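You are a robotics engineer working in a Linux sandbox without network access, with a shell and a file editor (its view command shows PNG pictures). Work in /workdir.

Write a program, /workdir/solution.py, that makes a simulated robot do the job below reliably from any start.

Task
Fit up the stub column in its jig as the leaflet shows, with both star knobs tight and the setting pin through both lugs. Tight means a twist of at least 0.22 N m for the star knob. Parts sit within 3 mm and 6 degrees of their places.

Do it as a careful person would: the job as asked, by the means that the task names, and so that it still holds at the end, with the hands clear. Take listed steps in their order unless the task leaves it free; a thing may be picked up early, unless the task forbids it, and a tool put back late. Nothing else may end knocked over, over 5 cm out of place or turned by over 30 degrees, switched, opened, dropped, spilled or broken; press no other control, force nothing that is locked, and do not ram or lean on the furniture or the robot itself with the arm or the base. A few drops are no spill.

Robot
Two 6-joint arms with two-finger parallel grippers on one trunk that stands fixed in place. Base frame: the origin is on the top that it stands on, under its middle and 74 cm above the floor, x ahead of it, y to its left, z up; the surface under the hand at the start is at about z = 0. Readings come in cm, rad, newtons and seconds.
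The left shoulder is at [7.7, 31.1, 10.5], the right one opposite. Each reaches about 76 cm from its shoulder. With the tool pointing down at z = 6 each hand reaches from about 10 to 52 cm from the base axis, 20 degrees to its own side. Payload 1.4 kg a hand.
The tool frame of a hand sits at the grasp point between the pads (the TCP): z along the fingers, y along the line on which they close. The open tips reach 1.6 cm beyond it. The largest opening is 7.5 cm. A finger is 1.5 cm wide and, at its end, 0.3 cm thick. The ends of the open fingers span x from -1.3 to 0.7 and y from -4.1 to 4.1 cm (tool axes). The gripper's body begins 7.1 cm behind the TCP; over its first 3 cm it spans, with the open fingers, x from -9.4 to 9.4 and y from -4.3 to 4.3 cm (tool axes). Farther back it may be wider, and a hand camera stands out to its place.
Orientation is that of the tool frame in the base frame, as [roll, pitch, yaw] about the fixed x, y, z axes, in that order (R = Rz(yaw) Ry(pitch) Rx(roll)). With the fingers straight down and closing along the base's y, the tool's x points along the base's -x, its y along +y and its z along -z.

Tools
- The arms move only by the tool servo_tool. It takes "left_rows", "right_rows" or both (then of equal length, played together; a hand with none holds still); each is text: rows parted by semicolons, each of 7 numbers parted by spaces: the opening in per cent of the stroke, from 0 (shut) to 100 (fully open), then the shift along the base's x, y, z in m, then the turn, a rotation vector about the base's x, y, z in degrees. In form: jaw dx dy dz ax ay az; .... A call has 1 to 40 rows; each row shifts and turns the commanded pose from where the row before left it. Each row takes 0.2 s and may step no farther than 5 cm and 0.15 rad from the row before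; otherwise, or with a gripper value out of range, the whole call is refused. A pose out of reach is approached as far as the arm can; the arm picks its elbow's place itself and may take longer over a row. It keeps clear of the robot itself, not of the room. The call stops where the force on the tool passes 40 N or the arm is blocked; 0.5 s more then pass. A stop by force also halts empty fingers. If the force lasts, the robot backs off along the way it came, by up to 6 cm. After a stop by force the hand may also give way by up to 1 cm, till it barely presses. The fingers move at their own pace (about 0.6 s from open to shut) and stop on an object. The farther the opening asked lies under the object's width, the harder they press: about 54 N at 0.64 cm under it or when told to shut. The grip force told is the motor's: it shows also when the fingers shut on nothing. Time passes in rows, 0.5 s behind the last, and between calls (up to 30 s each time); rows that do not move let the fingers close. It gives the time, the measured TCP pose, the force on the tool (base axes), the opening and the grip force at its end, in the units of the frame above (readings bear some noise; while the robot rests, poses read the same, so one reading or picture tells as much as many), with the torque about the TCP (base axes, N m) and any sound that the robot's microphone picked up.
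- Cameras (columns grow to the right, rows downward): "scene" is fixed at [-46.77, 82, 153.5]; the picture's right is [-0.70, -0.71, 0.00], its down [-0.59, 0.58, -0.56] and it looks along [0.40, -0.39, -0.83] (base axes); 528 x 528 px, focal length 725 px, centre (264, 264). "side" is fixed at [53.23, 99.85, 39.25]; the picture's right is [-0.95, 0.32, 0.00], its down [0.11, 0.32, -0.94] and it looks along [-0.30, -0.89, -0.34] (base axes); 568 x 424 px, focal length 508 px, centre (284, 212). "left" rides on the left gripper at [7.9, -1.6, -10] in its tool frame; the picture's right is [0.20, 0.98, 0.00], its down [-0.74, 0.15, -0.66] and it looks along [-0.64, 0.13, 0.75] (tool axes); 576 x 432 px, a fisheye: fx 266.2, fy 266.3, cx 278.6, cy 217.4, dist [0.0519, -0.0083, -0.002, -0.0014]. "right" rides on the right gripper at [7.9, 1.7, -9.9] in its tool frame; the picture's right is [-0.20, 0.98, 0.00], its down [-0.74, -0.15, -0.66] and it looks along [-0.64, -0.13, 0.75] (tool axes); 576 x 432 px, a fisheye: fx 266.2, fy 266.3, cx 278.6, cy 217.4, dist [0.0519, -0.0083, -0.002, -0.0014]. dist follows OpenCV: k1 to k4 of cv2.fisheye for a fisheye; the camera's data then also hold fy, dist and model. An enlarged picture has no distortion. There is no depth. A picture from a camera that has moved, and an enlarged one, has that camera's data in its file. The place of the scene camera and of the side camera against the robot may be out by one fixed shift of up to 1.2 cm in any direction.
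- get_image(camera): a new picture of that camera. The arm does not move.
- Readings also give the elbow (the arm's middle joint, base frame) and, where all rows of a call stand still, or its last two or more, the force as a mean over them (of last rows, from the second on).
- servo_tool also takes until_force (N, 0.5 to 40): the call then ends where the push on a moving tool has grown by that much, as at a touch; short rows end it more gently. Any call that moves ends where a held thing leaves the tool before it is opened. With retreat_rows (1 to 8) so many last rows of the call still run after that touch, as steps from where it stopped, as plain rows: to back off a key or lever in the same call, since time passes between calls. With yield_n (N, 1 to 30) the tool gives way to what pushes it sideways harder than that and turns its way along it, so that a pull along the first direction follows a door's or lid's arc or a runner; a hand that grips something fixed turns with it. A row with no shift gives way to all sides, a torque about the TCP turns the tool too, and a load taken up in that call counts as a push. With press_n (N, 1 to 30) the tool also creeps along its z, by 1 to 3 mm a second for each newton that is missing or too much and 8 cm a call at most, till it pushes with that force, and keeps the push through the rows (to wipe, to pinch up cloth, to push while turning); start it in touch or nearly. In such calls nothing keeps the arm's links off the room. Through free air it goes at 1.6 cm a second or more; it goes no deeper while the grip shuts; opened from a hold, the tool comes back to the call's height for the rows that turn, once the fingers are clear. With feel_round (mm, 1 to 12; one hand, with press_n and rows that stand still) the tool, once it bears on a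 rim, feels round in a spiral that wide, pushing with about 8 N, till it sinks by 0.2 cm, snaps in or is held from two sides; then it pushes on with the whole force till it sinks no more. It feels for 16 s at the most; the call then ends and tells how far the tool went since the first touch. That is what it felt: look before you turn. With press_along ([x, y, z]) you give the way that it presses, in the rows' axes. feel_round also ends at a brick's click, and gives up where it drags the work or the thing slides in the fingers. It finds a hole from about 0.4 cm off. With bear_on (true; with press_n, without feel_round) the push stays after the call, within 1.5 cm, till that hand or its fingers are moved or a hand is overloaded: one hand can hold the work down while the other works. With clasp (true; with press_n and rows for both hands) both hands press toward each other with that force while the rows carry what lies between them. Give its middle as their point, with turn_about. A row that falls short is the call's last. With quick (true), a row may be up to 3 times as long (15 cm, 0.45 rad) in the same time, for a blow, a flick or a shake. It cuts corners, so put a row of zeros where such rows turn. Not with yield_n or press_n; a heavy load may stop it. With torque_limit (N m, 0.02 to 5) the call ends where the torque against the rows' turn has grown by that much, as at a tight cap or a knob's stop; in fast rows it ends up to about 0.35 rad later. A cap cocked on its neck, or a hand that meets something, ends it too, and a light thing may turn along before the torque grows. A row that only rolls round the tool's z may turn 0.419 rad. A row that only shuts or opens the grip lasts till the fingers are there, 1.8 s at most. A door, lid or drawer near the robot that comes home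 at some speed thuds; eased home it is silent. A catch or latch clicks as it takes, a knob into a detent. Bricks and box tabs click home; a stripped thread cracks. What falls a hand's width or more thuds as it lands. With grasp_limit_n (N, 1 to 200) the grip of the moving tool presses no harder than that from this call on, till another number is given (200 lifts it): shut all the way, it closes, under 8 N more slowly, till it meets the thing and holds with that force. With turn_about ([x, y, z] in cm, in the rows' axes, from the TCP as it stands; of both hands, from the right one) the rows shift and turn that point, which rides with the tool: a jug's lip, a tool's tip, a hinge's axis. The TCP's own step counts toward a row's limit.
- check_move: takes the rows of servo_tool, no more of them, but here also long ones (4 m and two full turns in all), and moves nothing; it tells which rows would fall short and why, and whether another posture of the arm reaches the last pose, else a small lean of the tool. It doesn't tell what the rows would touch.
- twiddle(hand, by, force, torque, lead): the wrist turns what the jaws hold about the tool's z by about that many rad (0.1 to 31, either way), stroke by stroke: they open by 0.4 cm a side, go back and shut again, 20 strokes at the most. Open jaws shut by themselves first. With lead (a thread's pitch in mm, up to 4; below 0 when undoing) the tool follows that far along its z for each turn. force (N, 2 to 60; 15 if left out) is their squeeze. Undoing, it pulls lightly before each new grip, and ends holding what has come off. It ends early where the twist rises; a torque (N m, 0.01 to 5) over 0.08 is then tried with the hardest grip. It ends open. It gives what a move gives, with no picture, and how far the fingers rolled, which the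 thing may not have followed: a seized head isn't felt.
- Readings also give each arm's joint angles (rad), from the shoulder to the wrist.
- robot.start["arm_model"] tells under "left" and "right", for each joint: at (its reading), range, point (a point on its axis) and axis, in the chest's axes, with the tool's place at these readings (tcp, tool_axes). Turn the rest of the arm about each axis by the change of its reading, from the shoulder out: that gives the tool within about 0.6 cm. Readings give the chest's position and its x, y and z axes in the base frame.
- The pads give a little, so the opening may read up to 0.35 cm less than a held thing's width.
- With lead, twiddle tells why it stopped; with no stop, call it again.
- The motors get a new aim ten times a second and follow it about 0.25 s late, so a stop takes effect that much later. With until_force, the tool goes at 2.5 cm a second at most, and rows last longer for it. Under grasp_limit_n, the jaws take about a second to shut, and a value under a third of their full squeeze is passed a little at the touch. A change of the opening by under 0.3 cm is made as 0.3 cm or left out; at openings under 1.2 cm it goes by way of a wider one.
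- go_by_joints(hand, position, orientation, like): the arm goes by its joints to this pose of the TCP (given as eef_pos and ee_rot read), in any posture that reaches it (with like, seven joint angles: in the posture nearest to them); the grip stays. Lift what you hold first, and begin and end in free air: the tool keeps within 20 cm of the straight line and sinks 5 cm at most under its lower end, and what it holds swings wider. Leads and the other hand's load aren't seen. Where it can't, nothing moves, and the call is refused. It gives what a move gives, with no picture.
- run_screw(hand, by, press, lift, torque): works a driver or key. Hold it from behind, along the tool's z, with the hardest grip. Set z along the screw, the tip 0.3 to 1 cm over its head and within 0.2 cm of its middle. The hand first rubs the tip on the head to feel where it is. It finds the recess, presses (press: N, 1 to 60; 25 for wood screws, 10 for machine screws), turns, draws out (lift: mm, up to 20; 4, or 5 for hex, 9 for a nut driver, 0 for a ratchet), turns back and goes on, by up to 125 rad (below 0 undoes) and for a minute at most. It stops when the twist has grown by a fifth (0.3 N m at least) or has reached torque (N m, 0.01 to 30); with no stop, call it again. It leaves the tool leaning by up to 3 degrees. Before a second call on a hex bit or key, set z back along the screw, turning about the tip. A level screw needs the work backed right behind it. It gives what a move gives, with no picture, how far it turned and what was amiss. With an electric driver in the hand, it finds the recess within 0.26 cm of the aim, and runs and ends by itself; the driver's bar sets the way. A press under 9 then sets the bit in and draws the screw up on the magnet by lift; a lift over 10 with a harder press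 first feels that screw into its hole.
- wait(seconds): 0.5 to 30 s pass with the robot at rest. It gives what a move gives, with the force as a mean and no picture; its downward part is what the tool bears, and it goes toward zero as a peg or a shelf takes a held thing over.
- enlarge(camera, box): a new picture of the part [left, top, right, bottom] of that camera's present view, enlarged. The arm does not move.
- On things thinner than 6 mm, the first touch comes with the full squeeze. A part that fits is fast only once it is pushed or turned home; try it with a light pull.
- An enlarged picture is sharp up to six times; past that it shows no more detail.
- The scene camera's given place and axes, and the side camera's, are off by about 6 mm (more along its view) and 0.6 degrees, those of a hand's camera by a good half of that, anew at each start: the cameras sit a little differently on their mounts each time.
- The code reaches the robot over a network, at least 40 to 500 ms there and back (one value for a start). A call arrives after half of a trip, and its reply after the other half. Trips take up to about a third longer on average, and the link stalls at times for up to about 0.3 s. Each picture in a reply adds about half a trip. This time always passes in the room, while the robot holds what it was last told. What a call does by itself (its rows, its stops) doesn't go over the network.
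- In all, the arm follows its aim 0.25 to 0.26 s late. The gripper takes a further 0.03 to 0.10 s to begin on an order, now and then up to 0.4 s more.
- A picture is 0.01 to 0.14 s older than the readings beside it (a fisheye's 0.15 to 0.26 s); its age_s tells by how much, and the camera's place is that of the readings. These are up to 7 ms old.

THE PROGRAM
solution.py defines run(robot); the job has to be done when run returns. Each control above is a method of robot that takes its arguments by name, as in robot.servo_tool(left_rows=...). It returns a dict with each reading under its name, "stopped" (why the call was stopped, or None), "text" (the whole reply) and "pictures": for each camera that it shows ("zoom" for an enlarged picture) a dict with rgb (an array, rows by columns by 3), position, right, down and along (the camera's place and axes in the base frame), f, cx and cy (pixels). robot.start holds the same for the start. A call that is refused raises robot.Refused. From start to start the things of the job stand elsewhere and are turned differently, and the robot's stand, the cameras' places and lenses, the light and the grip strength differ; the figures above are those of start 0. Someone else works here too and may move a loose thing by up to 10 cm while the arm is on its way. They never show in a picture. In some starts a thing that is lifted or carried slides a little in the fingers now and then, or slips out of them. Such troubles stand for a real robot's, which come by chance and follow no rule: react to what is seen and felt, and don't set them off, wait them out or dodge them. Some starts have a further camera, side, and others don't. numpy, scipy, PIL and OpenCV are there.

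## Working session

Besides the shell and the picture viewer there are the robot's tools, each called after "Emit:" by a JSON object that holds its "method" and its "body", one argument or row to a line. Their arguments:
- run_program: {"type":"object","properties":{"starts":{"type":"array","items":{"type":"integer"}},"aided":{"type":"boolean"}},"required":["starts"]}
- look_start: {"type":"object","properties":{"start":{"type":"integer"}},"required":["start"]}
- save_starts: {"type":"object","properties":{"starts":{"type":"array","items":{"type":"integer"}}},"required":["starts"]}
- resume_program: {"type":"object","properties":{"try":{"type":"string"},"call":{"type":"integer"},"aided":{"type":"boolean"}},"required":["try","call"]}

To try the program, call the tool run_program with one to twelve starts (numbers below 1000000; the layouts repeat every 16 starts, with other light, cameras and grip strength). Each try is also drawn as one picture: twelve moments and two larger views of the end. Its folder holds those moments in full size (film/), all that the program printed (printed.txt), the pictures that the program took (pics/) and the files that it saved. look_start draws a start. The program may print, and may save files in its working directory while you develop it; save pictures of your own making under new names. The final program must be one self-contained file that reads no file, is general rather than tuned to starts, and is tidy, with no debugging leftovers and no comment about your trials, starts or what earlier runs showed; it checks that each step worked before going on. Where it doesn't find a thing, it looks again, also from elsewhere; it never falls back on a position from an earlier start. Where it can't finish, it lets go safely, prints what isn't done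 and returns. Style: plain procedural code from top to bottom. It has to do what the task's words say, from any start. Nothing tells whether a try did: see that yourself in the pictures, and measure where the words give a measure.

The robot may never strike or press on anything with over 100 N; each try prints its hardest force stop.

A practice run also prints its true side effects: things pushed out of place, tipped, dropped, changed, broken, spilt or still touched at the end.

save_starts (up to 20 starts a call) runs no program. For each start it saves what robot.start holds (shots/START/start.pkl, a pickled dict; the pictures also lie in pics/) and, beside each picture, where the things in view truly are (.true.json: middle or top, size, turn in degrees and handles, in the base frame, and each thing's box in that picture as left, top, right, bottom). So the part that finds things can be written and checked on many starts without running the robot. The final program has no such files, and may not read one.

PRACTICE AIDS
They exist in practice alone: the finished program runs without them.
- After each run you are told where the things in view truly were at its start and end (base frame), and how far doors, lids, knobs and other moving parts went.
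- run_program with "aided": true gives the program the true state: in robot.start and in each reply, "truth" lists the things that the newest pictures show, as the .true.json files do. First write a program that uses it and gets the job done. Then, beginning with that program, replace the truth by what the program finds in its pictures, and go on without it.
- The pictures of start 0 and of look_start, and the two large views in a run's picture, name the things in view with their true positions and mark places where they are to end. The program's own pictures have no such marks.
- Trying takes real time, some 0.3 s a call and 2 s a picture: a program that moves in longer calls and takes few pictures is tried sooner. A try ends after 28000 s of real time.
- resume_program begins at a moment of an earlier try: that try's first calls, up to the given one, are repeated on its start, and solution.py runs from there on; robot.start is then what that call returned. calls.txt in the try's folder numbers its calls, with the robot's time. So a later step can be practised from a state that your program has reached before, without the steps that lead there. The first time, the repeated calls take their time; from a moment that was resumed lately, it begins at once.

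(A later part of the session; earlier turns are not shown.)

```bash
cd /workdir; sed -n 1008,1175p final.py
```

```text
        travel(cell, hand, PARKED[hand])


# ---------------------------------------------------------------- finding things on the bench

CELL = 0.4
GROUND = np.stack(np.meshgrid(np.arange(-4, 100, CELL), np.arange(-75, 95, CELL)), -1)

# What rides on the two trays, in their frames.
LOADS = {'rest': {'sole': shift(0, -5.25, 2), 'head': shift(0, 7.75, 2)},
         'holder': {**{f'gusset {k + 1}': flat(-4.25, 7.5 - 5 * k, 2, 180) for k in range(4)},
                    **{f'lug {k + 1}': shift(4.25, 7.5 - 5 * k, 2) for k in range(2)}, 'pin': shift(4.25, -5.5, 3.43)}}

# How a thing shows from above: its colour, at which heights, where, and the turn after which it looks the same.
SIGNS = {'jig': ('grey', [2], [oblong(0, 0, 19, 30)], 180),
         'leaflet': ('grey', [0.3], [oblong(1.2, 0, 2, 42)], 150),
         'rest': ('grey', [2.6], [oblong(0, -5.25, 13, 13), oblong(0, 7.75, 9.4, 5.6)], 360),
         'holder': ('brass', [3.45], [oblong(4.25, -5.5, 8.4, 1.2)], 360),
         'post': ('red', [1.5, 5, 8.5], [oblong(0, 0, 5, 5)], 90),
         'strap': ('black', [0.8], [oblong(0, 0, 7, 2.4)], 180),
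         'knob': ('red', [2], [circle(0, 0, 1.8)], 7.5)}


def colour_maps(cell, seen):
    """Sorts a picture's pixels by how they differ from the bench's wood; 'clear' leaves out the gripper."""
    if 'colours' not in seen:
        picture, mount = seen['picture'], cell[seen['hand']]['mount']
        height, width = picture['rgb'].shape[:2]
        clear = in_picture(picture, np.stack(np.meshgrid(np.arange(width), np.arange(height)), -1)).astype(np.uint8)
        for triangle in joined([fingers_mesh(seen['opening'], 0.15), PALM])['triangles']:
            rim = np.linspace(triangle, np.roll(triangle, -1, 0), 6).transpose(1, 0, 2).reshape(-1, 3)
            cv2.fillPoly(clear, [project(picture, apply(inverse(mount), rim)).astype(np.int32)], 0)
        r, g, b = np.log(cv2.GaussianBlur(picture['rgb'].astype(np.float32), (0, 0), 0.8) + 6).transpose(2, 0, 1)
        values = np.stack([r - g, g - b, g], -1)
        likely = (clear > 0) & (values[..., 1] > 0.2) & (values[..., 0] < 0.6) & (values[..., 2] > 4.1)
        red, yellow, light = (values - np.median(values[likely if likely.any() else clear > 0], 0)).transpose(2, 0, 1)
        grey = np.clip((-yellow - red - 0.2) / 0.2, 0, 1)
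        maps = {'clear': clear, 'grey': grey, 'black': grey * np.clip((-light - 0.2) / 0.3, 0, 1),
                'wood': (np.abs(red) < 0.15) & (np.abs(yellow) < 0.15), 'red': np.clip((red - 0.25) / 0.2, 0, 1),
                'brass': np.clip((yellow - 0.3) / 0.3, 0, 1) * (red < 0.5), 'steel': yellow + red < -0.08}
        seen['colours'] = {colour: shown.astype(np.float16) for colour, shown in maps.items()}
    return seen['colours']


def plan_view(cell, views, colour, level):
    """The bench from above at one height: 1 where the views show the colour, -1 where not, 0 where unseen."""
    total, weight = 0, 1e-7
    for seen in views:
        P = apply(inverse(tool_of(cell, seen) @ cell[seen['hand']]['mount']), np.dstack([GROUND, np.full(GROUND.shape[:2], level)]))
        pixels = (project(seen['picture'], P) - 0.5).astype(np.float32)
        shown, clear = (cv2.remap(colour_maps(cell, seen)[key].astype(np.float32), pixels, None, cv2.INTER_LINEAR) for key in (colour, 'clear'))
        trust = clear * (P[..., 2] > 0) / np.linalg.norm(P, axis=2) ** 3
        total, weight = total + trust * (2 * shown - 1), weight + trust
    return (total / weight).astype(np.float32)


def bench_top(cell):
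    """Which cells of the ground lie on the bench: the hull of its largest stretch of wood."""
    wood = cv2.morphologyEx((plan_view(cell, cell['views'], 'wood', 0) > 0.3).astype(np.uint8), cv2.MORPH_OPEN, np.ones((7, 7)))
    patches = [c for c in cv2.findContours(wood, cv2.RETR_EXTERNAL, cv2.CHAIN_APPROX_SIMPLE)[0] if cv2.contourArea(c) > 2000]
    if not patches:
        return np.ones_like(wood)
    return cv2.fillConvexPoly(np.zeros_like(wood), cv2.convexHull(np.vstack(patches)), 1)


def taken(cell, without=()):
    """Which cells of the ground lie under the robot's stand or a known thing."""
    mask = np.zeros(GROUND.shape[:2], np.uint8)
    for frame, half in obstacles(dict(cell, unseen=[]), without=without):
        corners = apply(frame, np.array(list(itertools.product(BOTH, repeat=3))) * (half + 0.3))
        cv2.fillConvexPoly(mask, cv2.convexHull(((corners[:, :2] - GROUND[0, 0]) / CELL).round().astype(np.int32)), 1)
    return mask > 0


def candidates(cell, views, kind, count, without=()):
    """The poses at which the plan view is most like the thing's sign, each with its score."""
    colour, levels, patches, period = SIGNS[kind]
    plan = np.min([plan_view(cell, views, colour, level) for level in levels], 0)
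    plan[taken(cell, without)] = -0.5
    half = int(np.abs(np.vstack(patches)).max() * 1.3 / CELL) + 6
    yaws, scores = np.arange(0, period, 3 if half > 40 else 7.5) - period // 2, []
    for yaw in yaws:
        inside = np.zeros((2 * half + 1, 2 * half + 1), np.uint8)
        for patch in patches:
            cv2.fillPoly(inside, [np.round((patch @ turn('z', yaw)[:2, :2].T / CELL + half) * 16).astype(np.int32)], 1, shift=4)
        ring = cv2.dilate(inside, cv2.getStructuringElement(cv2.MORPH_ELLIPSE, (9, 9))) - inside
        if kind == 'leaflet':
            back, aside = ((np.indices(inside.shape).T - half) @ turn('z', yaw)[:2, :2] * CELL).T.transpose(0, 2, 1)
            ring = ring * (back < 1.5) * np.where(np.abs(aside) > 21, 8, 1)
        scores.append(cv2.filter2D(plan, -1, (inside / inside.sum() - ring / ring.sum()).astype(np.float32) / 2))
    scores, found = np.array(scores) * cv2.erode(cell['bench'], np.ones((15, 15)), borderValue=0), []
    for _ in range(count):
        k, row, column = np.unravel_index(scores.argmax(), scores.shape)
        found.append((flat(*GROUND[row, column], 0, yaws[k]), scores[k, row, column]))
        alike = np.abs(wrap(yaws - yaws[k], period)) < 91
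        scores[alike, max(row - 8, 0):row + 9, max(column - 8, 0):column + 9] = -1
    return found


def scene_of(cell, hand, tool, opening, things, unsure):
    """The things, with the hand at a pose about as unsure as given, its fingers and its camera."""
    scene = {name: dict(n, u=np.zeros(6)) for name, n in things.items()}
    scene[hand] = node(None, tool, root=unsure)
    scene['fingers'] = node(hand, np.eye(4), joined([fingers_mesh(opening, 0.05), PALM]), traced=False)
    scene['camera'] = node(hand, cell[hand]['mount'])
    return scene


def calibrate_joints(cell, jig):
    """Finds the joints' offsets and the jig's pose from all the views that show the jig."""
    sightings = []
    for seen in cell['views']:
        hand = seen['hand']
        if 'on jig' not in seen:
            scene = scene_of(cell, hand, tool_of(cell, seen), seen['opening'], {'jig': node(None, jig, MESH['jig'])}, doubt(1, 1, 0.6, 3, 3, 3))
            seen['on jig'] = None
            if len(outline(scene, seen['picture'], 'camera', 5)['own']) > 130:
                search(scene, hand, seen['picture'], 'camera')
                fit(scene, [(seen['picture'], 'camera')], (6, 4, 3, 2))
                if share(scene['jig']) > 0.45:
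                    spread = 4 * scene[hand]['covariance'] + doubt(0.07, 0.07, 0.07, 0.15, 0.15, 0.15) ** 2
                    seen['on jig'] = inverse(jig) @ placed(scene, hand), np.linalg.inv(np.linalg.cholesky(spread))
        if seen['on jig']:
            sightings.append((hand, seen['joints'], *seen['on jig']))

    def arms(x):
        """The readings are true where a hand starts, so the offsets go with a shift of the arm's foot."""
        for hand, part in zip(SIDE, x[3:].reshape(2, 9)):
            offsets, q = np.radians(part[:6]), cell[hand]['first joints']
            ends = links(DRAWN[hand], np.array([q, q + offsets]))[-1][:, :3, 3]
            yield hand, dict(cell[hand], offsets=offsets, foot=DRAWN[hand]['foot'] + ends[0] - ends[1] + part[6:])

    def misses(x):
        arm, M = dict(arms(x)), jig @ flat(x[0], x[1], 0, x[2])
        rows = [weight @ to_twist(inverse(M @ tool) @ links(arm[hand], q + arm[hand]['offsets'])[-1]) for hand, q, tool, weight in sightings]
        return np.concatenate(rows + [x / np.r_[5, 5, 5, np.tile([0.35, 0.8, 2, 4, 1.2, 2.5, 0.12, 0.12, 0.2], 2)]])

    x = least_squares(misses, np.zeros(21), loss='soft_l1').x
    cell.update(arms(x))
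    return jig @ flat(x[0], x[1], 0, x[2]), {hand: sum(s[0] == hand for s in sightings) for hand in SIDE}


def group(cell, name, M):
    """The nodes of a thing at a pose, with what it still bears."""
    nodes = {name: node(None, M, MESH[kind_of(name)])}
    return nodes | {part: dict(node(name, at, MESH[kind_of(part)]), home=at) for part, at in LOADS.get(name, {}).items() if part not in cell['things']}


def confirm(cell, views, name, M):
    """Fits a candidate to the two views that show most of it; gives its pose and the share of its edges found."""
    scenes = []
    for seen in views:
        scene = scene_of(cell, seen['hand'], tool_of(cell, seen), seen['opening'], group(cell, name, M), doubt(0.2, 0.2, 0.2, 0.3, 0.3, 0.3))
        scenes.append((len(outline(scene, seen['picture'], 'camera', 3)['own']), scene, seen['picture']))
    results = [(M, 0.0)]
    for count, scene, picture in sorted(scenes, key=lambda entry: -entry[0])[:2]:
        if count > 15:
            scene[name]['root'] = doubt(0.8, 0.8, yaw={'knob': 20, 'post': 25, 'strap': 6}.get(kind_of(name), 2.5))
            search(scene, name, picture, 'camera', count=500)
            fit(scene, [(picture, 'camera')], (4, 3, 2), 3)
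            nodes = [scene[part] for part in group(cell, name, M)]
            results.append((placed(scene, name), sum(n['matched'] for n in nodes) / max(sum(n['expected'] for n in nodes), 15)))
    return max(results, key=lambda result: result[1])


# ---------------------------------------------------------------- choosing hands and grips

def sine(degrees):
```

Emit:
{"method": "run_program", "body": {
  "starts": [417,419,421,422,423,427,429,430]
}}

```text
start 417: the program ran to its end; ended at 3015 s after 1866 calls; force stops 0; side effects: none; picture: runs/045_start417/film.png
truly, at the start (base frame, cm): sole plate middle [29.9, 23.7, 2.3], turned -89.0 degrees; slotted head plate middle [42.9, 23.9, 2.3], turned -89.0 degrees; square post middle [58.9, 42.2, 5.3], turned -131.0 degrees; stiffener gusset middle [24.6, -22.3, 4.7], turned -170.0 degrees; stiffener gusset middle [25.5, -27.3, 4.7], turned -170.0 degrees; stiffener gusset middle [26.4, -32.2, 4.7], turned -170.0 degrees; stiffener gusset middle [27.3, -37.1, 4.7], turned -170.0 degrees; fork lug middle [32.9, -20.8, 3.9], turned -170.0 degrees; fork lug middle [33.8, -25.7, 3.9], turned -170.0 degrees; setting pin middle [35.2, -33.6, 3.4], turned -80.0 degrees; clamp strap middle [15.5, 8.7, 0.5], turned -14.0 degrees; clamp strap middle [18.1, 36.0, 0.5], turned -118.0 degrees; star knob middle [51.6, -37.0, 1.2], turned 91.0 degrees; star knob middle [49.5, -26.9, 1.2], turned 109.0 degrees; plate rest middle [35.2, 23.8, 1.0], turned -89.0 degrees; gusset holder middle [30.0, -29.0, 1.6], turned -80.0 degrees
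truly, at the end (base frame, cm): sole plate middle [32.0, 0.0, 2.3], turned -90.0 degrees; slotted head plate middle [32.0, 0.0, 12.3], turned -90.0 degrees; square post middle [32.0, -0.1, 7.3], turned 90.0 degrees; stiffener gusset middle [27.5, 0.0, 5.3], turned -180.0 degrees; stiffener gusset middle [32.0, 4.5, 5.3], turned 90.0 degrees; stiffener gusset middle [32.0, -4.5, 5.3], turned -90.0 degrees; stiffener gusset middle [36.5, 0.0, 5.3], turned 0.0 degrees; fork lug middle [30.4, 0.0, 14.5], turned -90.0 degrees; fork lug middle [33.6, -0.1, 14.5], turned -90.0 degrees; setting pin middle [32.1, -0.1, 15.1], turned -91.0 degrees; clamp strap middle [27.5, -9.0, 3.1], turned 90.0 degrees; clamp strap middle [36.4, 9.0, 3.1], turned 90.0 degrees; star knob middle [36.5, 9.0, 4.8], turned 94.0 degrees; star knob middle [27.5, -9.0, 4.8], turned 99.0 degrees; gusset holder middle [30.0, -29.0, 1.6], turned -80.0 degrees; plate rest middle [35.2, 23.8, 1.0], turned -89.0 degrees

start 419: the program ran to its end; ended at 4053 s after 2546 calls; force stops 0; side effects: none; picture: runs/045_start419/film.png
truly, at the start (base frame, cm): sole plate middle [34.5, 53.1, 2.3], turned -90.0 degrees; slotted head plate middle [47.5, 53.1, 2.3], turned -90.0 degrees; square post middle [46.9, 72.7, 5.3], turned -36.0 degrees; stiffener gusset middle [15.4, -0.5, 4.7], turned -159.0 degrees; stiffener gusset middle [17.2, -5.2, 4.7], turned -159.0 degrees; stiffener gusset middle [19.0, -9.8, 4.7], turned -159.0 degrees; stiffener gusset middle [20.8, -14.5, 4.7], turned -159.0 degrees; fork lug middle [23.2, 2.6, 3.9], turned -159.0 degrees; fork lug middle [25.0, -2.1, 3.9], turned -159.0 degrees; setting pin middle [27.9, -9.6, 3.4], turned -69.0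 degrees; clamp strap middle [48.6, 36.0, 0.5], turned 29.0 degrees; clamp strap middle [21.4, 64.4, 0.5], turned 6.0 degrees; star knob middle [37.5, 7.1, 1.2], turned 161.0 degrees; star knob middle [50.0, 4.8, 1.2], turned 136.0 degrees; stub column leaflet middle [66.1, 28.7, 13.3], turned -91.0 degrees; plate rest middle [39.7, 53.1, 1.0], turned -90.0 degrees
truly, at the end (base frame, cm): sole plate middle [32.0, 25.0, 2.3], turned -90.0 degrees; slotted head plate middle [33.2, 25.1, 12.5], turned 90.0 degrees; square post middle [32.5, 25.0, 7.5], turned -90.0 degrees; stiffener gusset middle [27.6, 25.0, 5.3], turned -179.0 degrees; stiffener gusset middle [32.0, 29.5, 5.3], turned 91.0 degrees; stiffener gusset middle [36.7, 25.1, 5.5], turned 0.0 degrees; stiffener gusset middle [32.0, 20.5, 5.3], turned -90.0 degrees; fork lug middle [32.2, 25.1, 14.9], turned -90.0 degrees; fork lug middle [38.8, 24.9, 4.3], turned -95.0 degrees; setting pin middle [51.6, 4.6, 0.6], turned -91.0 degrees; clamp strap middle [27.5, 16.1, 3.1], turned -90.0 degrees; clamp strap middle [36.6, 33.9, 3.1], turned 90.0 degrees; star knob middle [36.5, 34.0, 4.8], turned -82.0 degrees; star knob middle [27.5, 16.0, 4.8], turned -143.0 degrees; stub column leaflet middle [66.1, 28.7, 13.3], turned -91.0 degrees; gusset holder middle [22.0, -6.0, 1.6], turned -69.0 degrees
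FAIL Trouble('the pin could not be brought to its place')

start 421: the program ran to its end; ended at 3927 s after 2386 calls; force stops 0; side effects: none; picture: runs/045_start421/film.png
truly, at the start (base frame, cm): sole plate middle [18.2, 41.6, 2.3], turned -85.0 degrees; slotted head plate middle [31.2, 42.7, 2.3], turned -85.0 degrees; square post middle [45.0, 20.8, 5.3], turned -70.0 degrees; stiffener gusset middle [29.7, -9.3, 4.7], turned 179.0 degrees; stiffener gusset middle [29.6, -14.2, 4.7], turned 179.0 degrees; stiffener gusset middle [29.5, -19.2, 4.7], turned 179.0 degrees; stiffener gusset middle [29.4, -24.2, 4.7], turned 179.0 degrees; fork lug middle [38.2, -9.4, 3.9], turned 179.0 degrees; fork lug middle [38.0, -14.4, 3.9], turned 179.0 degrees; setting pin middle [37.9, -22.4, 3.4], turned -91.0 degrees; clamp strap middle [47.2, 37.3, 0.5], turned 76.0 degrees; clamp strap middle [54.9, 45.5, 0.5], turned 70.0 degrees; star knob middle [19.7, -15.2, 1.2], turned -88.0 degrees; star knob middle [46.0, -10.9, 1.2], turned 132.0 degrees; gusset holder middle [33.7, -16.8, 1.6], turned -91.0 degrees; plate rest middle [23.4, 42.1, 1.0], turned -85.0 degrees
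truly, at the end (base frame, cm): sole plate middle [32.0, 15.0, 2.3], turned 90.0 degrees; slotted head plate middle [32.0, 15.1, 12.3], turned 90.0 degrees; square post middle [32.0, 15.0, 7.3], turned -90.0 degrees; stiffener gusset middle [32.0, 19.5, 5.3], turned 90.0 degrees; stiffener gusset middle [27.6, 15.0, 5.3], turned -180.0 degrees; stiffener gusset middle [32.1, 10.6, 5.3], turned -90.0 degrees; stiffener gusset middle [36.5, 15.0, 5.3], turned 0.0 degrees; fork lug middle [32.5, 15.1, 12.9], turned -90.0 degrees; fork lug middle [42.8, 16.2, 1.7], turned -54.0 degrees; setting pin middle [12.7, 30.3, 0.6], turned 138.0 degrees; clamp strap middle [36.4, 24.0, 3.1], turned 90.0 degrees; clamp strap middle [27.6, 6.0, 3.1], turned -90.0 degrees; star knob middle [36.5, 24.0, 4.8], turned 32.0 degrees; star knob middle [27.5, 6.0, 4.8], turned -148.0 degrees; plate rest middle [23.4, 42.1, 1.0], turned -85.0 degrees; gusset holder middle [33.7, -16.9, 1.6], turned -91.0 degrees
FAIL Trouble('no hand can take the pin from where it is to its place')

start 422: the program ran to its end; ended at 2795 s after 1820 calls; force stops 0; side effects: none; picture: runs/045_start422/film.png
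truly, at the start (base frame, cm): sole plate middle [33.7, 30.1, 2.3], turned -88.0 degrees; slotted head plate middle [46.7, 30.4, 2.3], turned -88.0 degrees; square post middle [44.0, 47.7, 5.3], turned -53.0 degrees; stiffener gusset middle [16.3, -20.2, 4.7], turned -158.0 degrees; stiffener gusset middle [18.3, -24.8, 4.7], turned -158.0 degrees; stiffener gusset middle [20.2, -29.4, 4.7], turned -158.0 degrees; stiffener gusset middle [22.1, -34.0, 4.7], turned -158.0 degrees; fork lug middle [24.2, -16.9, 3.9], turned -158.0 degrees; fork lug middle [26.1, -21.6, 3.9], turned -158.0 degrees; setting pin middle [29.1, -29.0, 3.4], turned -68.0 degrees; clamp strap middle [12.6, 15.3, 0.5], turned -102.0 degrees; clamp strap middle [35.6, 56.0, 0.5], turned 86.0 degrees; star knob middle [45.7, -15.2, 1.2], turned -12.0 degrees; star knob middle [47.2, 3.5, 1.2], turned 120.0 degrees; plate rest middle [38.9, 30.2, 1.0], turned -88.0 degrees; gusset holder middle [23.1, -25.5, 1.6], turned -68.0 degrees
truly, at the end (base frame, cm): sole plate middle [32.0, 5.0, 2.3], turned 180.0 degrees; slotted head plate middle [32.0, 4.9, 12.3], turned -90.0 degrees; square post middle [32.0, 5.0, 7.3], turned -90.0 degrees; stiffener gusset middle [36.4, 5.0, 5.3], turned 0.0 degrees; stiffener gusset middle [27.5, 5.0, 5.3], turned 180.0 degrees; stiffener gusset middle [32.0, 0.5, 5.3], turned -90.0 degrees; stiffener gusset middle [32.0, 9.5, 5.3], turned 90.0 degrees; fork lug middle [33.6, 4.9, 14.5], turned -90.0 degrees; fork lug middle [30.5, 4.9, 14.5], turned -91.0 degrees; setting pin middle [32.1, 4.9, 15.1], turned -91.0 degrees; clamp strap middle [36.5, 14.1, 3.1], turned -89.0 degrees; clamp strap middle [27.5, -3.9, 3.1], turned -89.0 degrees; star knob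 middle [27.5, -4.0, 4.8], turned -21.0 degrees; star knob middle [36.5, 14.0, 4.8], turned -148.0 degrees; plate rest middle [38.9, 30.2, 1.0], turned -88.0 degrees; stub column leaflet middle [64.1, 1.7, 13.3], turned -93.0 degrees

start 423: the program ran to its end; ended at 2909 s after 1880 calls; force stops 0; side effects: none; picture: runs/045_start423/film.png
truly, at the start (base frame, cm): sole plate middle [33.1, 31.1, 2.3], turned -70.0 degrees; slotted head plate middle [45.3, 35.5, 2.3], turned -70.0 degrees; square post middle [51.0, 49.8, 5.3], turned -132.0 degrees; stiffener gusset middle [19.3, -18.9, 4.7], turned -165.0 degrees; stiffener gusset middle [20.6, -23.7, 4.7], turned -165.0 degrees; stiffener gusset middle [21.9, -28.5, 4.7], turned -165.0 degrees; stiffener gusset middle [23.2, -33.4, 4.7], turned -165.0 degrees; fork lug middle [27.5, -16.7, 3.9], turned -165.0 degrees; fork lug middle [28.8, -21.5, 3.9], turned -165.0 degrees; setting pin middle [30.9, -29.2, 3.4], turned -75.0 degrees; clamp strap middle [21.2, 50.4, 0.5], turned -145.0 degrees; clamp strap middle [14.4, 35.0, 0.5], turned -77.0 degrees; star knob middle [43.8, 8.0, 1.2], turned 17.0 degrees; star knob middle [15.2, -5.4, 1.2], turned -131.0 degrees; plate rest middle [38.0, 32.9, 1.0], turned -70.0 degrees; gusset holder middle [25.3, -25.0, 1.6], turned -75.0 degrees
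truly, at the end (base frame, cm): sole plate middle [32.0, 5.0, 2.3], turned -90.0 degrees; slotted head plate middle [32.1, 5.0, 12.3], turned -90.0 degrees; square post middle [32.0, 4.9, 7.3], turned 90.0 degrees; stiffener gusset middle [36.4, 5.0, 5.3], turned 0.0 degrees; stiffener gusset middle [32.0, 0.5, 5.3], turned -90.0 degrees; stiffener gusset middle [27.5, 5.0, 5.3], turned 179.0 degrees; stiffener gusset middle [32.0, 9.4, 5.3], turned 90.0 degrees; fork lug middle [30.5, 4.9, 14.5], turned -90.0 degrees; fork lug middle [33.6, 4.9, 14.5], turned -90.0 degrees; setting pin middle [32.1, 4.9, 15.1], turned -91.0 degrees; clamp strap middle [27.4, -3.9, 3.1], turned 90.0 degrees; clamp strap middle [36.5, 14.1, 3.1], turned 90.0 degrees; star knob middle [27.5, -4.0, 4.8], turned -21.0 degrees; star knob middle [36.5, 14.0, 4.8], turned -89.0 degrees; plate rest middle [38.0, 32.9, 1.0], turned -70.0 degrees; stub column leaflet middle [59.4, -5.4, 13.3], turned -85.0 degrees

start 427: the program ran to its end; ended at 2955 s after 1661 calls; force stops 1, the hardest at 40 N; side effects: none; picture: runs/045_start427/film.png
truly, at the start (base frame, cm): sole plate middle [30.9, 50.3, 2.3], turned -88.0 degrees; slotted head plate middle [43.9, 50.7, 2.3], turned -88.0 degrees; square post middle [57.5, 59.2, 5.3], turned 50.0 degrees; stiffener gusset middle [13.8, -2.1, 4.7], turned -144.0 degrees; stiffener gusset middle [16.8, -6.1, 4.7], turned -144.0 degrees; stiffener gusset middle [19.7, -10.2, 4.7], turned -144.0 degrees; stiffener gusset middle [22.7, -14.2, 4.7], turned -144.0 degrees; fork lug middle [20.7, 2.9, 3.9], turned -144.0 degrees; fork lug middle [23.6, -1.2, 3.9], turned -144.0 degrees; setting pin middle [28.3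, -7.6, 3.4], turned -54.0 degrees; clamp strap middle [9.3, 58.4, 0.5], turned 9.0 degrees; clamp strap middle [12.2, 49.7, 0.5], turned 79.0 degrees; star knob middle [48.3, 19.5, 1.2], turned -158.0 degrees; star knob middle [40.1, -9.2, 1.2], turned 56.0 degrees; plate rest middle [36.1, 50.4, 1.0], turned -88.0 degrees; stub column leaflet middle [63.7, 21.8, 13.3], turned -88.0 degrees
truly, at the end (base frame, cm): sole plate middle [32.0, 25.0, 2.3], turned 180.0 degrees; slotted head plate middle [32.0, 25.0, 12.3], turned 89.0 degrees; square post middle [32.0, 25.0, 7.3], turned 90.0 degrees; stiffener gusset middle [36.5, 25.0, 5.3], turned 0.0 degrees; stiffener gusset middle [32.0, 29.5, 5.3], turned 91.0 degrees; stiffener gusset middle [32.0, 20.5, 5.3], turned -90.0 degrees; stiffener gusset middle [27.5, 25.0, 5.3], turned 180.0 degrees; fork lug middle [30.4, 25.0, 14.5], turned -91.0 degrees; fork lug middle [33.6, 25.0, 14.5], turned -91.0 degrees; setting pin middle [31.9, 25.0, 15.1], turned 90.0 degrees; clamp strap middle [36.5, 34.1, 3.1], turned 90.0 degrees; clamp strap middle [27.5, 16.0, 3.1], turned -90.0 degrees; star knob middle [36.5, 34.0, 4.8], turned -22.0 degrees; star knob middle [27.5, 16.0, 4.8], turned 98.0 degrees; plate rest middle [36.1, 50.4, 1.0], turned -88.0 degrees; gusset holder middle [21.6, -5.7, 1.6], turned -54.0 degrees

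start 429: the program ran to its end; ended at 3451 s after 1774 calls; force stops 0; side effects: none; picture: runs/045_start429/film.png
truly, at the start (base frame, cm): sole plate middle [51.1, 45.4, 2.3], turned -129.0 degrees; slotted head plate middle [61.2, 37.2, 2.3], turned -129.0 degrees; square post middle [82.3, 39.7, 5.3], turned 68.0 degrees; stiffener gusset middle [26.7, 2.9, 4.7], turned 144.0 degrees; stiffener gusset middle [23.7, -1.2, 4.7], turned 144.0 degrees; stiffener gusset middle [20.7, -5.2, 4.7], turned 144.0 degrees; stiffener gusset middle [17.8, -9.2, 4.7], turned 144.0 degrees; fork lug middle [33.5, -2.1, 3.9], turned 144.0 degrees; fork lug middle [30.5, -6.2, 3.9], turned 144.0 degrees; setting pin middle [25.8, -12.6, 3.4], turned -126.0 degrees; clamp strap middle [68.8, 52.5, 0.5], turned 57.0 degrees; clamp strap middle [46.6, 58.2, 0.5], turned 51.0 degrees; star knob middle [34.0, -25.9, 1.2], turned 91.0 degrees; star knob middle [50.1, 1.4, 1.2], turned 117.0 degrees; plate rest middle [55.2, 42.1, 1.0], turned -129.0 degrees; gusset holder middle [25.6, -5.7, 1.6], turned -126.0 degrees
truly, at the end (base frame, cm): sole plate middle [40.3, 16.3, 2.3], turned 135.0 degrees; slotted head plate middle [40.4, 16.3, 12.3], turned -135.0 degrees; square post middle [40.4, 16.3, 7.3], turned 45.0 degrees; stiffener gusset middle [43.5, 19.4, 5.3], turned 45.0 degrees; stiffener gusset middle [37.1, 13.1, 5.3], turned -135.0 degrees; stiffener gusset middle [37.2, 19.4, 5.3], turned 135.0 degrees; stiffener gusset middle [43.5, 13.1, 5.3], turned -45.0 degrees; fork lug middle [39.3, 17.4, 14.5], turned -135.0 degrees; fork lug middle [41.6, 15.2, 14.5], turned -135.0 degrees; setting pin middle [40.4, 16.4, 15.1], turned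 -135.0 degrees; clamp strap middle [49.8, 19.4, 3.1], turned 45.0 degrees; clamp strap middle [30.7, 13.0, 3.1], turned 45.0 degrees; star knob middle [49.9, 19.4, 4.8], turned -122.0 degrees; star knob middle [30.8, 13.1, 4.8], turned 173.0 degrees; gusset holder middle [25.6, -5.6, 1.6], turned -126.0 degrees; stub column leaflet middle [69.3, -0.8, 13.3], turned -138.0 degrees

start 430: the program ran to its end; ended at 2831 s after 1575 calls; force stops 0; side effects: none; picture: runs/045_start430/film.png
truly, at the start (base frame, cm): sole plate middle [23.6, 42.4, 2.3], turned -100.0 degrees; slotted head plate middle [36.4, 40.1, 2.3], turned -100.0 degrees; square post middle [54.7, 53.7, 5.3], turned -72.0 degrees; stiffener gusset middle [28.2, -10.6, 4.7], turned -167.0 degrees; stiffener gusset middle [29.3, -15.5, 4.7], turned -167.0 degrees; stiffener gusset middle [30.4, -20.4, 4.7], turned -167.0 degrees; stiffener gusset middle [31.5, -25.3, 4.7], turned -167.0 degrees; fork lug middle [36.5, -8.8, 3.9], turned -167.0 degrees; fork lug middle [37.5, -13.7, 3.9], turned -167.0 degrees; setting pin middle [39.3, -21.5, 3.4], turned -77.0 degrees; clamp strap middle [7.9, 51.7, 0.5], turned -23.0 degrees; clamp strap middle [33.2, 59.6, 0.5], turned 2.0 degrees; star knob middle [49.2, 11.0, 1.2], turned -117.0 degrees; star knob middle [57.2, -13.2, 1.2], turned 175.0 degrees; gusset holder middle [33.9, -17.0, 1.6], turned -77.0 degrees; plate rest middle [28.8, 41.5, 1.0], turned -100.0 degrees
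truly, at the end (base frame, cm): sole plate middle [32.0, 15.0, 2.3], turned 180.0 degrees; slotted head plate middle [32.0, 15.1, 12.3], turned 90.0 degrees; square post middle [32.1, 15.0, 7.3], turned -90.0 degrees; stiffener gusset middle [32.0, 19.5, 5.3], turned 90.0 degrees; stiffener gusset middle [32.0, 10.5, 5.3], turned -90.0 degrees; stiffener gusset middle [27.5, 15.0, 5.3], turned 180.0 degrees; stiffener gusset middle [36.5, 14.9, 5.3], turned 0.0 degrees; fork lug middle [30.4, 15.0, 14.5], turned -90.0 degrees; fork lug middle [33.7, 15.1, 14.5], turned -90.0 degrees; setting pin middle [32.2, 15.1, 15.1], turned -88.0 degrees; clamp strap middle [36.5, 24.1, 3.1], turned 90.0 degrees; clamp strap middle [27.4, 6.0, 3.1], turned -90.0 degrees; star knob middle [36.5, 24.0, 4.8], turned -81.0 degrees; star knob middle [27.5, 6.0, 4.8], turned -21.0 degrees; plate rest middle [28.8, 41.5, 1.0], turned -100.0 degrees; gusset holder middle [33.9, -17.0, 1.6], turned -77.0 degrees
```

```bash
cd /workdir; dev/T 045; for s in 419 421; do echo == $s; awk '/^PICK pin/{p=1} p' runs/045_start$s/log.txt | grep -v 'moved\|swings\|  slide\|  stand\|  miss' | head -75 | cut -c1-190; done
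```

```text
045_start417 MB 434 retries 2 slid 2 stops 2 hunts 4 drag 0 meet 2 picks 21 touch 2 torque 0.53 0.56  | 0.84 0.25 0.23 0.00 -0.12 3.19
      1 the gusset 1 is not where it was None 
      1 the gusset 4 is not in its place None 
045_start419 MB 420 retries 4 slid 13 stops 3 hunts 2 drag 0 meet 0 picks 22 touch 0 torque 0.65 0.62  | 
     15 the head was not seen None 
      1 the left arm was stopped on its way stopped in row 16 (left hand): the held thing 
      1 the pin is not where it was None 
FAIL Trouble('the pin could not be brought to its place')
045_start421 MB 417 retries 2 slid 0 stops 2 hunts 26 drag 0 meet 0 picks 23 touch 0 torque 0.55 0.53  | 
      6 the pin is not in its place None 
      3 the pin is not where it was None 
FAIL Trouble('no hand can take the pin from where it is to its place')
045_start422 MB 433 retries 3 slid 0 stops 2 hunts 0 drag 0 meet 0 picks 20 touch 1 torque 0.53 0.56  | 0.80 0.22 0.22 -0.04 -0.10 3.15
045_start423 MB 429 retries 6 slid 5 stops 2 hunts 10 drag 2 meet 0 picks 19 touch 1 torque 0.57 0.57  | 0.83 0.03 0.05 -0.03 -0.01 3.14
      1 the strap 1 is not where it was None 
045_start427 MB 432 retries 2 slid 0 stops 5 hunts 0 drag 0 meet 0 picks 18 touch 2 torque 0.59 0.57  | 0.74 0.23 0.11 -0.01 0.10 3.13
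      1 something is in the way of the left hand stopped in row 3 (left hand): the force o
      1 the left arm was stopped on its way stopped in row 16 (left hand): the arm was blo
      1 the left arm was stopped on its way stopped in row 9 (left hand): the arm was bloc
045_start429 MB 427 retries 2 slid 0 stops 3 hunts 4 drag 3 meet 0 picks 17 touch 2 torque 0.58 0.61  | 0.77 0.02 0.06 0.02 0.06 3.16
      1 the left arm was stopped on its way stopped in row 9 (left hand): the held thing l
045_start430 MB 417 retries 2 slid 1 stops 2 hunts 2 drag 0 meet 0 picks 17 touch 2 torque 0.53 0.66  | 0.78 0.09 0.15 -0.00 -0.10 3.13
      1 the knob 2 is not where it was None 
== 419
PICK pin right lean 32 cost 4.28 t 2572.9
look 247 pin holr=0.51/718 pinn=0.78/213 hand [-0.   -0.01  0.05  0.53 -0.39 -0.04]
look 248 pin holr=0.46/741 pinn=0.75/204 hand [-0.01  0.01 -0.01 -0.06 -0.06  0.  ]
look 249 pin holr=0.49/574 pinn=0.77/253 hand [ 0.03 -0.01 -0.02  0.01  0.01 -0.02]
look 250 pin holr=0.49/558 pinn=0.76/252 hand [-0.   -0.   -0.   -0.04 -0.04  0.  ]
  shut 1.15
AGAIN holder holder 0.54 0.55 76.9 78.84
look 251 pin holr=0.54/533 pinn=0.85/139 hand [-0.01  0.01  0.    0.04  0.09  0.01]
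  gripped [ 0.09  0.02 -0.11  0.35  0.22  0.86]
look 252 pin pinn=0.86/100 hand [0. 0. 0. 0. 0. 0.]
look 253 head jigg=0.68/291 head=0.13/5 pinn=0.49/19 hand [-0.34  0.05  0.15 -0.16 -0.48  0.76]
AGAIN pin pin 0.54 0.71 17.33 36.65
look 254 pin pinn=0.71/120 hand [0. 0. 0. 0. 0. 0.]
== checkpoint carried pin call 1547 time 2624.6 MB 420
look 255 head jigg=0.69/257 head=0.47/11 pinn=0.63/55 hand [ 0.08  0.   -0.01  0.02 -0.08 -0.17]
  lined 0.15 1.91 [-7.52  0.01 -0.15 -1.74 -0.6  -0.52]
look 256 head jigg=0.66/251 head=0.57/10 pinn=0.48/18 hand [-0.06 -0.03 -0.02 -0.04  0.11  0.09]
  lined 0.13 1.33 [-7.69 -0.16  0.12  0.15  1.1   0.74]
look 257 head jigg=0.68/256 head=0.38/10 pinn=0.46/19 hand [ 0.22 -0.03  0.03 -0.01 -0.01 -0.24]
  lined 0.27 1.02 [-7.34  0.04  0.05 -0.38 -0.8  -0.51]
look 258 head jigg=0.68/249 head=0.63/11 pinn=0.63/56 hand [ 0.01  0.   -0.04  0.03 -0.05  0.07]
  lined 0.15 0.3 [-7.65 -0.14 -0.06  0.18 -0.24 -0.02]
AGAIN pin pin 0.36 0.11 -1.94 -22.55
look 259 head jigg=0.67/250 head=0.40/7 pinn=0.36/55 hand [-0.26  0.03  0.04  0.03  0.02  0.21]
  pin -7.1 [-7.53  0.14  0.08 -0.04 -0.01 -0.03] [-1.59  0.01 -0.  ]
look 260 head jigg=0.69/263 head=0.62/11 pinn=0.75/81 hand [-0.   -0.01  0.01 -0.03 -0.13 -0.02]
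  pin -6.52 [-6.59  0.32  0.39  0.24  0.05  0.26] [-1.6  0.   0. ]
AGAIN pin pin 0.47 0.6 6.23 13.32
look 261 head jigg=0.68/265 head=0.61/14 pinn=0.60/65 hand [ 0.    0.03  0.01 -0.    0.05 -0.02]
SLID pin [-0.12 -0.01  0.16  2.8   9.11  3.19]
  pin -5.94 [-5.95 -0.15 -0.55 -1.    8.9  -3.11] [-1.57 -0.    0.02]
look 262 head jigg=0.69/273 head=0.56/15 pinn=0.63/70 hand [-0.    0.01  0.01 -0.02 -0.03  0.02]
  pin -5.37 [-5.4  -0.14 -0.5  -1.16  7.47 -2.76] [-1.58 -0.01  0.03]
look 263 head jigg=0.68/269 head=0.65/15 pinn=0.63/73 hand [-0.01 -0.01  0.    0.   -0.02  0.04]
  pin -4.79 [-5.07 -0.2  -0.51 -0.94  7.32 -2.67] [-1.58 -0.01  0.03]
AGAIN pin pin 0.61 0.53 17.68 11.66
look 264 head jigg=0.67/267 head=0.66/42 pinn=0.61/86 hand [ 0.01  0.   -0.02  0.09  0.03  0.09]
  pin -4.21 [-4.28 -0.3  -0.59 -0.56  7.23 -2.65] [-1.58 -0.01  0.03]
AGAIN pin pin 0.56 0.68 13.73 20.64
look 265 head jigg=0.67/270 head=0.80/82 pinn=0.68/73 hand [-0.03  0.   -0.01 -0.03 -0.02  0.01]
SLID pin [-0.03 -0.04  0.07 -0.7  -5.44  1.69]
  pin -3.63 [-3.69 -0.45 -0.34  1.32  3.32 -3.35] [-1.58 -0.02  0.05]
look 266 head jigg=0.64/266 head=0.75/85 pinn=0.69/73 hand [ 0.01  0.    0.    0.04 -0.07  0.04]
  pin -3.06 [-3.53 -0.41 -0.33  1.17  3.14 -1.41] [-1.57 -0.    0.02]
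AGAIN right head 0.36 0.65 -6.59 27.94
look 267 head jigg=0.29/260 head=0.65/111 pinn=0.63/80 hand [-1.32 -0.07 -0.69 -0.13 -3.15  0.13]
  pin -2.48 [-3.65 -0.53 -0.48  1.28  3.12  0.14] [-1.58  0.01 -0.  ]
AGAIN right head 0.12 0.12 -61.19 -56.86
look 268 head jigg=0.30/217 head=0.12/220 pinn=0.71/64 hand [ 0.37  0.25  0.14  0.54 -0.31 -1.63]
AGAIN right head 0.12 0.14 -77.89 -72.14
look 269 head jigg=0.65/215 head=0.12/274 pinn=0.78/53 hand [ 0.96 -0.14  0.6  -0.35  3.46  1.34]
TROUBLE the head was not seen None 
== checkpoint trouble 1 call 1616 time 2703.4 MB 420
look 270 head jigg=0.67/308 head=0.02/12 pinn=0.51/16 hand [-0.12  0.05  0.13 -0.22 -0.52  0.33]
AGAIN pin pin 0.54 0.55 16.18 18.36
look 271 pin pinn=0.54/113 hand [0. 0. 0. 0. 0. 0.]
== checkpoint carried pin call 1623 time 2716.2 MB 420
AGAIN pin pin 0.14 0.5 -13.14 7.48
look 272 head jigg=0.68/253 head=0.09/12 pinn=0.50/78 hand [-0.24  0.02  0.02  0.01  0.04  0.3 ]
SLID pin [-0.65  0.03  0.23 -2.63 -1.26 -2.79]
  lined 0.88 4.1 [-7.06  0.42  0.21  0.28  0.98  3.97]
AGAIN pin pin 0.47 0.46 5.33 5.43
look 273 head jigg=0.67/254 head=0.14/17 pinn=0.47/82 hand [ 0.2  -0.06  0.01  0.04 -0.04 -0.12]
  lined 0.18 0.45 [-7.52 -0.16  0.01  0.18 -0.4   0.1 ]
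AGAIN pin pin 0.49 0.49 6.73 9.2
look 274 head jigg=0.68/248 head=0.12/21 pinn=0.49/97 hand [ 0.01  0.01  0.03  0.04 -0.01 -0.04]
SLID pin [-0.54  0.05  0.2   0.69  1.63  0.28]
  lined 0.68 1.93 [-6.94  0.2   0.04 -0.33  1.6  -1.04]
AGAIN pin pin 0.45 0.45 4.82 5.21
look 275 head jigg=0.66/250 head=0.22/19 pinn=0.45/97 hand [-0.08  0.   -0.03 -0.02  0.1   0.1 ]
  lined 0.24 0.52 [-7.79 -0.14 -0.09 -0.14 -0.18  0.47]
AGAIN pin pin 0.43 0.42 2.61 1.78
look 276 head jigg=0.67/254 head=0.22/17 pinn=0.43/100 hand [-0.12  0.06 -0.01 -0.03 -0.08  0.12]
  pin -7.1 [-7.35 -0.18 -0.05 -0.07  0.25  0.43] [-1.59 -0.    0.01]
AGAIN pin pin 0.43 0.46 3.14 6.41
== 421
PICK pin right lean 45 cost 2.87 t 2320.3
look 223 pin holr=0.44/787 pinn=0.82/222 hand [-0.01  0.01 -0.02  0.18 -0.37  0.03]
look 224 pin holr=0.47/778 pinn=0.78/215 hand [ 0.02 -0.   -0.03 -0.01  0.04 -0.02]
look 225 pin holr=0.52/548 pinn=0.80/237 hand [ 0.01  0.01  0.01  0.01 -0.02  0.  ]
  shut 1.13
look 226 pin holr=0.57/511 pinn=0.80/158 hand [ 0.    0.    0.   -0.13 -0.05 -0.01]
  gripped [ 0.08  0.01 -0.1   0.06  0.14  0.72]
look 227 pin pinn=0.81/122 hand [0. 0. 0. 0. 0. 0.]
look 228 head jigg=0.67/255 head=0.62/70 pinn=0.64/21 hand [-0.23  0.08  0.15  0.   -0.31  0.26]
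look 229 pin pinn=0.82/128 hand [0. 0. 0. 0. 0. 0.]
== checkpoint carried pin call 1392 time 2367.3 MB 417
look 230 head jigg=0.70/208 head=0.61/150 pinn=0.78/124 hand [ 0.07  0.01  0.02  0.01  0.01 -0.1 ]
  lined 0.09 1.42 [-7.6  -0.09 -0.09 -0.75  0.04  1.21]
look 231 head jigg=0.66/205 head=0.62/148 pinn=0.76/125 hand [ 0.03 -0.   -0.08 -0.01 -0.05  0.02]
  lined 0.15 0.4 [-7.51  0.03 -0.1   0.1   0.39 -0.01]
look 232 head jigg=0.70/201 head=0.63/156 pinn=0.78/122 hand [ 0.07 -0.02  0.03 -0.03 -0.05 -0.09]
  lined 0.16 0.4 [-7.51 -0.08 -0.06 -0.05  0.28 -0.28]
look 233 head jigg=0.66/205 head=0.62/174 pinn=0.76/123 hand [ 0.02 -0.02 -0.01  0.07  0.01 -0.04]
  lined 0.04 0.37 [-7.58  0.    0.02  0.24  0.13 -0.26]
look 234 head jigg=0.68/200 head=0.60/153 pinn=0.76/124 hand [-0.16  0.06  0.02 -0.05 -0.03  0.06]
  pin -7.1 [-7.53  0.05 -0.15 -0.49 -0.34  0.07] [-1.59  0.02 -0.  ]
look 235 head jigg=0.69/204 head=0.66/154 pinn=0.76/118 hand [-0.   -0.03 -0.02  0.04  0.01  0.06]
  pin -6.52 [-6.48  0.08 -0.39 -0.18 -0.14 -0.71] [-1.57  0.03 -0.  ]
look 236 head jigg=0.68/204 head=0.67/176 pinn=0.78/116 hand [ 0.02  0.01 -0.01 -0.06  0.01 -0.01]
  pin -5.94 [-6.05  0.1  -0.42 -0.03  0.45 -0.29] [-1.59  0.02  0.  ]
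look 237 head jigg=0.71/208 head=0.67/157 pinn=0.77/115 hand [-0.03  0.01  0.01 -0.01  0.03  0.04]
  pin -5.37 [-5.99  0.07 -0.5  -0.32  0.91  0.94] [-1.58  0.03 -0.  ]
AGAIN right head 0.33 0.62 -16.66 45.78
look 238 head jigg=0.17/202 head=0.62/206 pinn=0.79/110 hand [-0.57  0.2  -0.72 -0.05 -1.17 -0.9 ]
  pin -4.79 [-5.17  0.23 -0.9  -0.19 -0.98 -0.79] [-1.59 -0.05  0.02]
AGAIN right head 0.28 0.15 -20.7 -41.71
look 239 head jigg=0.27/188 head=0.28/175 pinn=0.86/107 hand [-0.26 -0.    0.05  0.44 -2.01 -0.49]
AGAIN right head 0.18 0.31 -61.56 -27.53
look 240 head jigg=0.22/185 head=0.31/297 pinn=0.80/100 hand [ 0.52  0.18 -0.26 -2.27  1.6   1.47]
  pin -4.21 [-3.63  0.38 -1.04 -2.02 -1.87  0.55] [-1.59 -0.05  0.02]
AGAIN right head 0.22 0.72 -42.93 74.04
look 241 head jigg=0.69/176 head=0.72/234 pinn=0.87/102 hand [ 0.31 -0.39  0.88  1.84  1.48 -0.07]
  pin -3.63 [-3.31  0.11 -0.16  0.95 -0.12 -0.53] [-1.59 -0.05  0.02]
look 242 head jigg=0.68/175 head=0.72/273 pinn=0.87/102 hand [-0.02 -0.03 -0.    0.05 -0.1  -0.05]
  pin -3.06 [-3.13  0.01 -0.13  0.87  0.75  0.47] [-1.59 -0.05  0.02]
look 243 head jigg=0.66/152 head=0.68/279 pinn=0.85/82 hand [ 0.01  0.02  0.02 -0.05 -0.01 -0.01]
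  pin -2.48 [-2.33 -0.24  0.22  0.68 -0.22  0.47] [-1.59 -0.05  0.02]
look 244 head jigg=0.67/140 head=0.64/281 pinn=0.86/78 hand [ 0.02  0.    0.01  0.04  0.   -0.01]
  pin -1.9 [-1.71 -0.17  0.23  0.33 -0.51  0.06] [-1.59 -0.05  0.02]
AGAIN pin pin 0.08 0.22 -43.2 -23.99
look 245 pin jigg=0.69/152 pinn=0.22/135 hand [ 0.16 -0.07  0.02 -0.01  0.15 -0.26]
IN PLACE pin 0.22 [0. 0. 0. 0. 0. 0.]
look 246 jig jigg=0.82/198 hand [-0.21  0.03  0.19 -0.18 -0.44 -0.09]
AGAIN pin pin 0.09 0.31 -43.34 -13.03
look 247 pin jigg=0.83/290 pinn=0.31/149 hand [-0.02 -0.03 -0.04 -0.01  0.02 -0.05]
IN PLACE pin 0.31 [0. 0. 0. 0. 0. 0.]
TROUBLE the pin is not in its place None 
== checkpoint trouble 0 call 1476 time 2464.7 MB 417
look 248 jig jigg=0.86/115 hand [-0.14 -0.07  0.07  0.05 -0.66 -0.24]
AGAIN right head 0.55 0.51 32.69 23.91
AGAIN pin pin 0.2 0.34 -30.82 -8.96
look 249 pin jigg=0.80/131 pinn=0.34/152 hand [ 0.    0.02  0.08 -0.2  -0.02  0.05]
  spot [16.  11.8  1.2] 1.82
  spot [ 9.6 13.4  1.2] 0.45
  spot [22.4 10.2  1.2] 0.23
RECOGNISE 250 pin 0 [30.68 15.   12.6 ] [0.0, 0.0, 0.0, 0.0] 0.0 0.0 [[ 0.46  0.61  0.65]
 [35.86 13.25  3.1 ]]
RECOGNISE 251 pin 0 [16.  11.8  1.2] [0.92, 0.91, 0.91, 0.9] 0.92 95.0 [[ 0.05  0.16  0.99]
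 [14.68 12.04  0.62]]
RECOGNISE 252 pin 1 [14.68 12.04  0.62] [0.85, 0.86, 0.87, 0.65, 0.86, 0.88, 0.87, 0.87] 0.88 217.0 [[ 0.18  0.56  0.81]
 [14.67 12.04  0.63]]
look 253 pin pinn=0.72/37 hand [-0.    0.   -0.02 -0.    0.02  0.01]
look 254 pin pinn=0.88/181 hand [-0.   -0.01  0.08  0.03 -0.05 -0.01]
PICK pin left lean 0 cost 7.12 t 2542.2
look 255 pin pinn=0.68/198 hand [-0.01  0.01 -0.03  0.16  0.37  0.  ]
look 256 pin pinn=0.74/215 hand [-0.03  0.02  0.13  0.02 -0.05  0.  ]
   held up 0.8 [ 0.41 -0.3  -0.69 -0.01 -0.02  0.01]
look 257 pin pinn=0.81/212 hand [ 0.01 -0.   -0.05  0.23  0.65  0.  ]
  shut 1.13
look 258 pin pinn=0.81/197 hand [ 0.   -0.   -0.1   0.16  0.39  0.06]
```

```bash
cd /workdir; cat dev/S; dev/S 045_start419:255 045_start419:259 045_start419:260 045_start419:261 045_start419:w260 045_start419:265
```

```text
#!/usr/bin/env python
# S run:k run:wk ... (run sticks) -> /tmp/a.png ; tiles 432 px, 4 a row
import sys,glob,cv2,numpy as np
d=sorted(glob.glob('/workdir/runs/*'))[-1]; ims=[]
for k in sys.argv[1:]:
    if ':' in k: r,k=k.split(':'); d=sorted(glob.glob('/workdir/runs/*start'+r) or glob.glob('/workdir/runs/'+r+'*'))[-1]
    fs=sorted(glob.glob(d+'/snaps/*.jpg')); n=int(k.lstrip('w')); im=cv2.imread(fs[n-1 if n>0 else n])
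    im=im[:,:576] if k[0]=='w' else im[:,-576:]
    ims.append(cv2.resize(cv2.dilate(im,np.ones((1,1))),(460,460),interpolation=cv2.INTER_AREA))
while len(ims)>3 and len(ims)%3: ims.append(0*ims[0])
im=np.vstack([np.hstack(ims[i:i+3]) for i in range(0,len(ims),3)])
cv2.imwrite('/tmp/a.png',(255*(im/255.)**0.75).astype(np.uint8))
```

View /tmp/a.png

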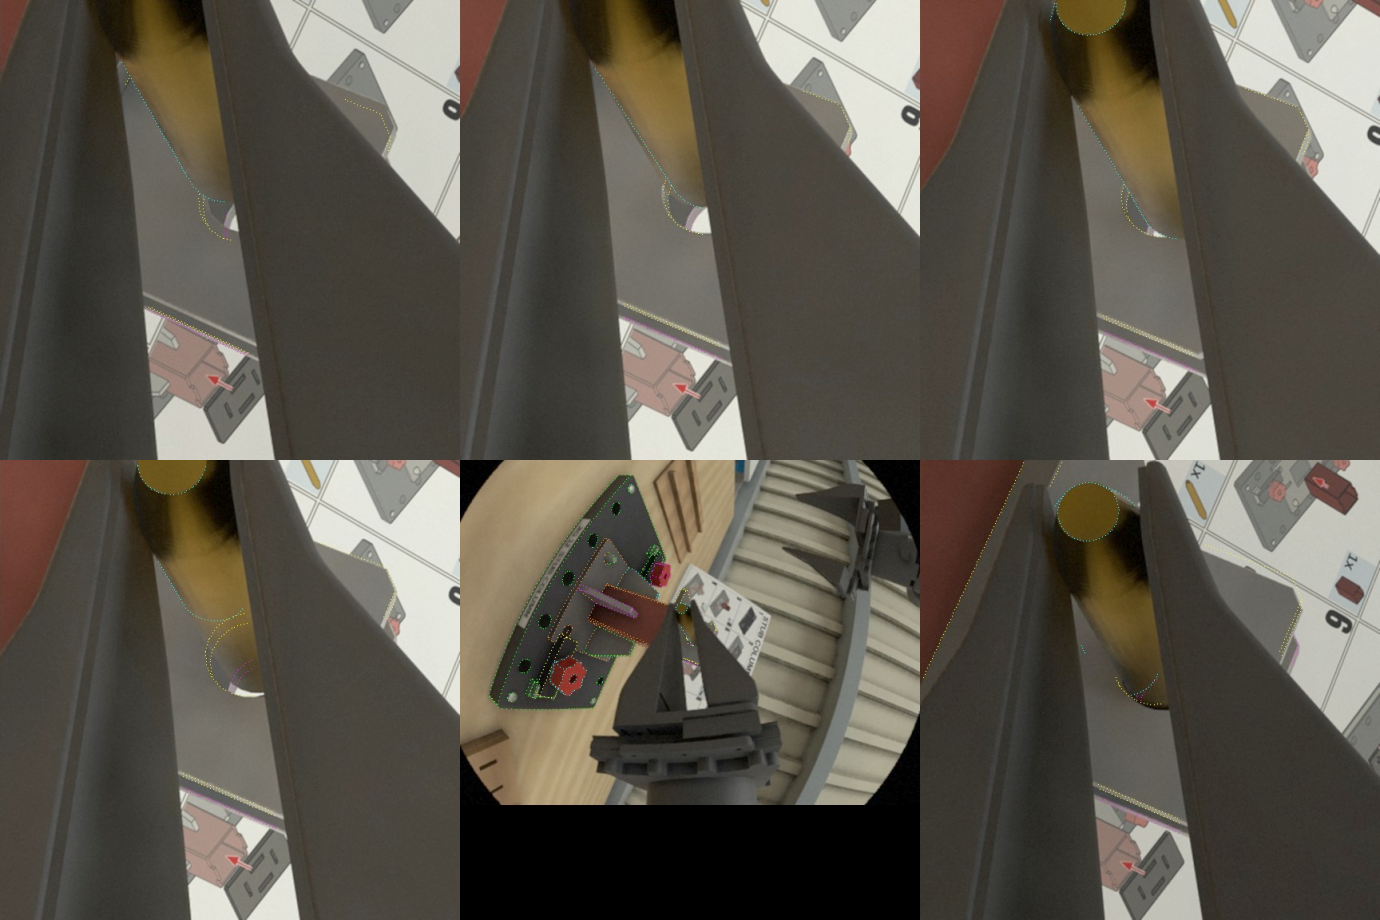

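```bash
cd /workdir; dev/S 045_start421:233 045_start421:235 045_start421:237 045_start421:238 045_start421:w239 045_start421:244
```

```text
(no output)
```

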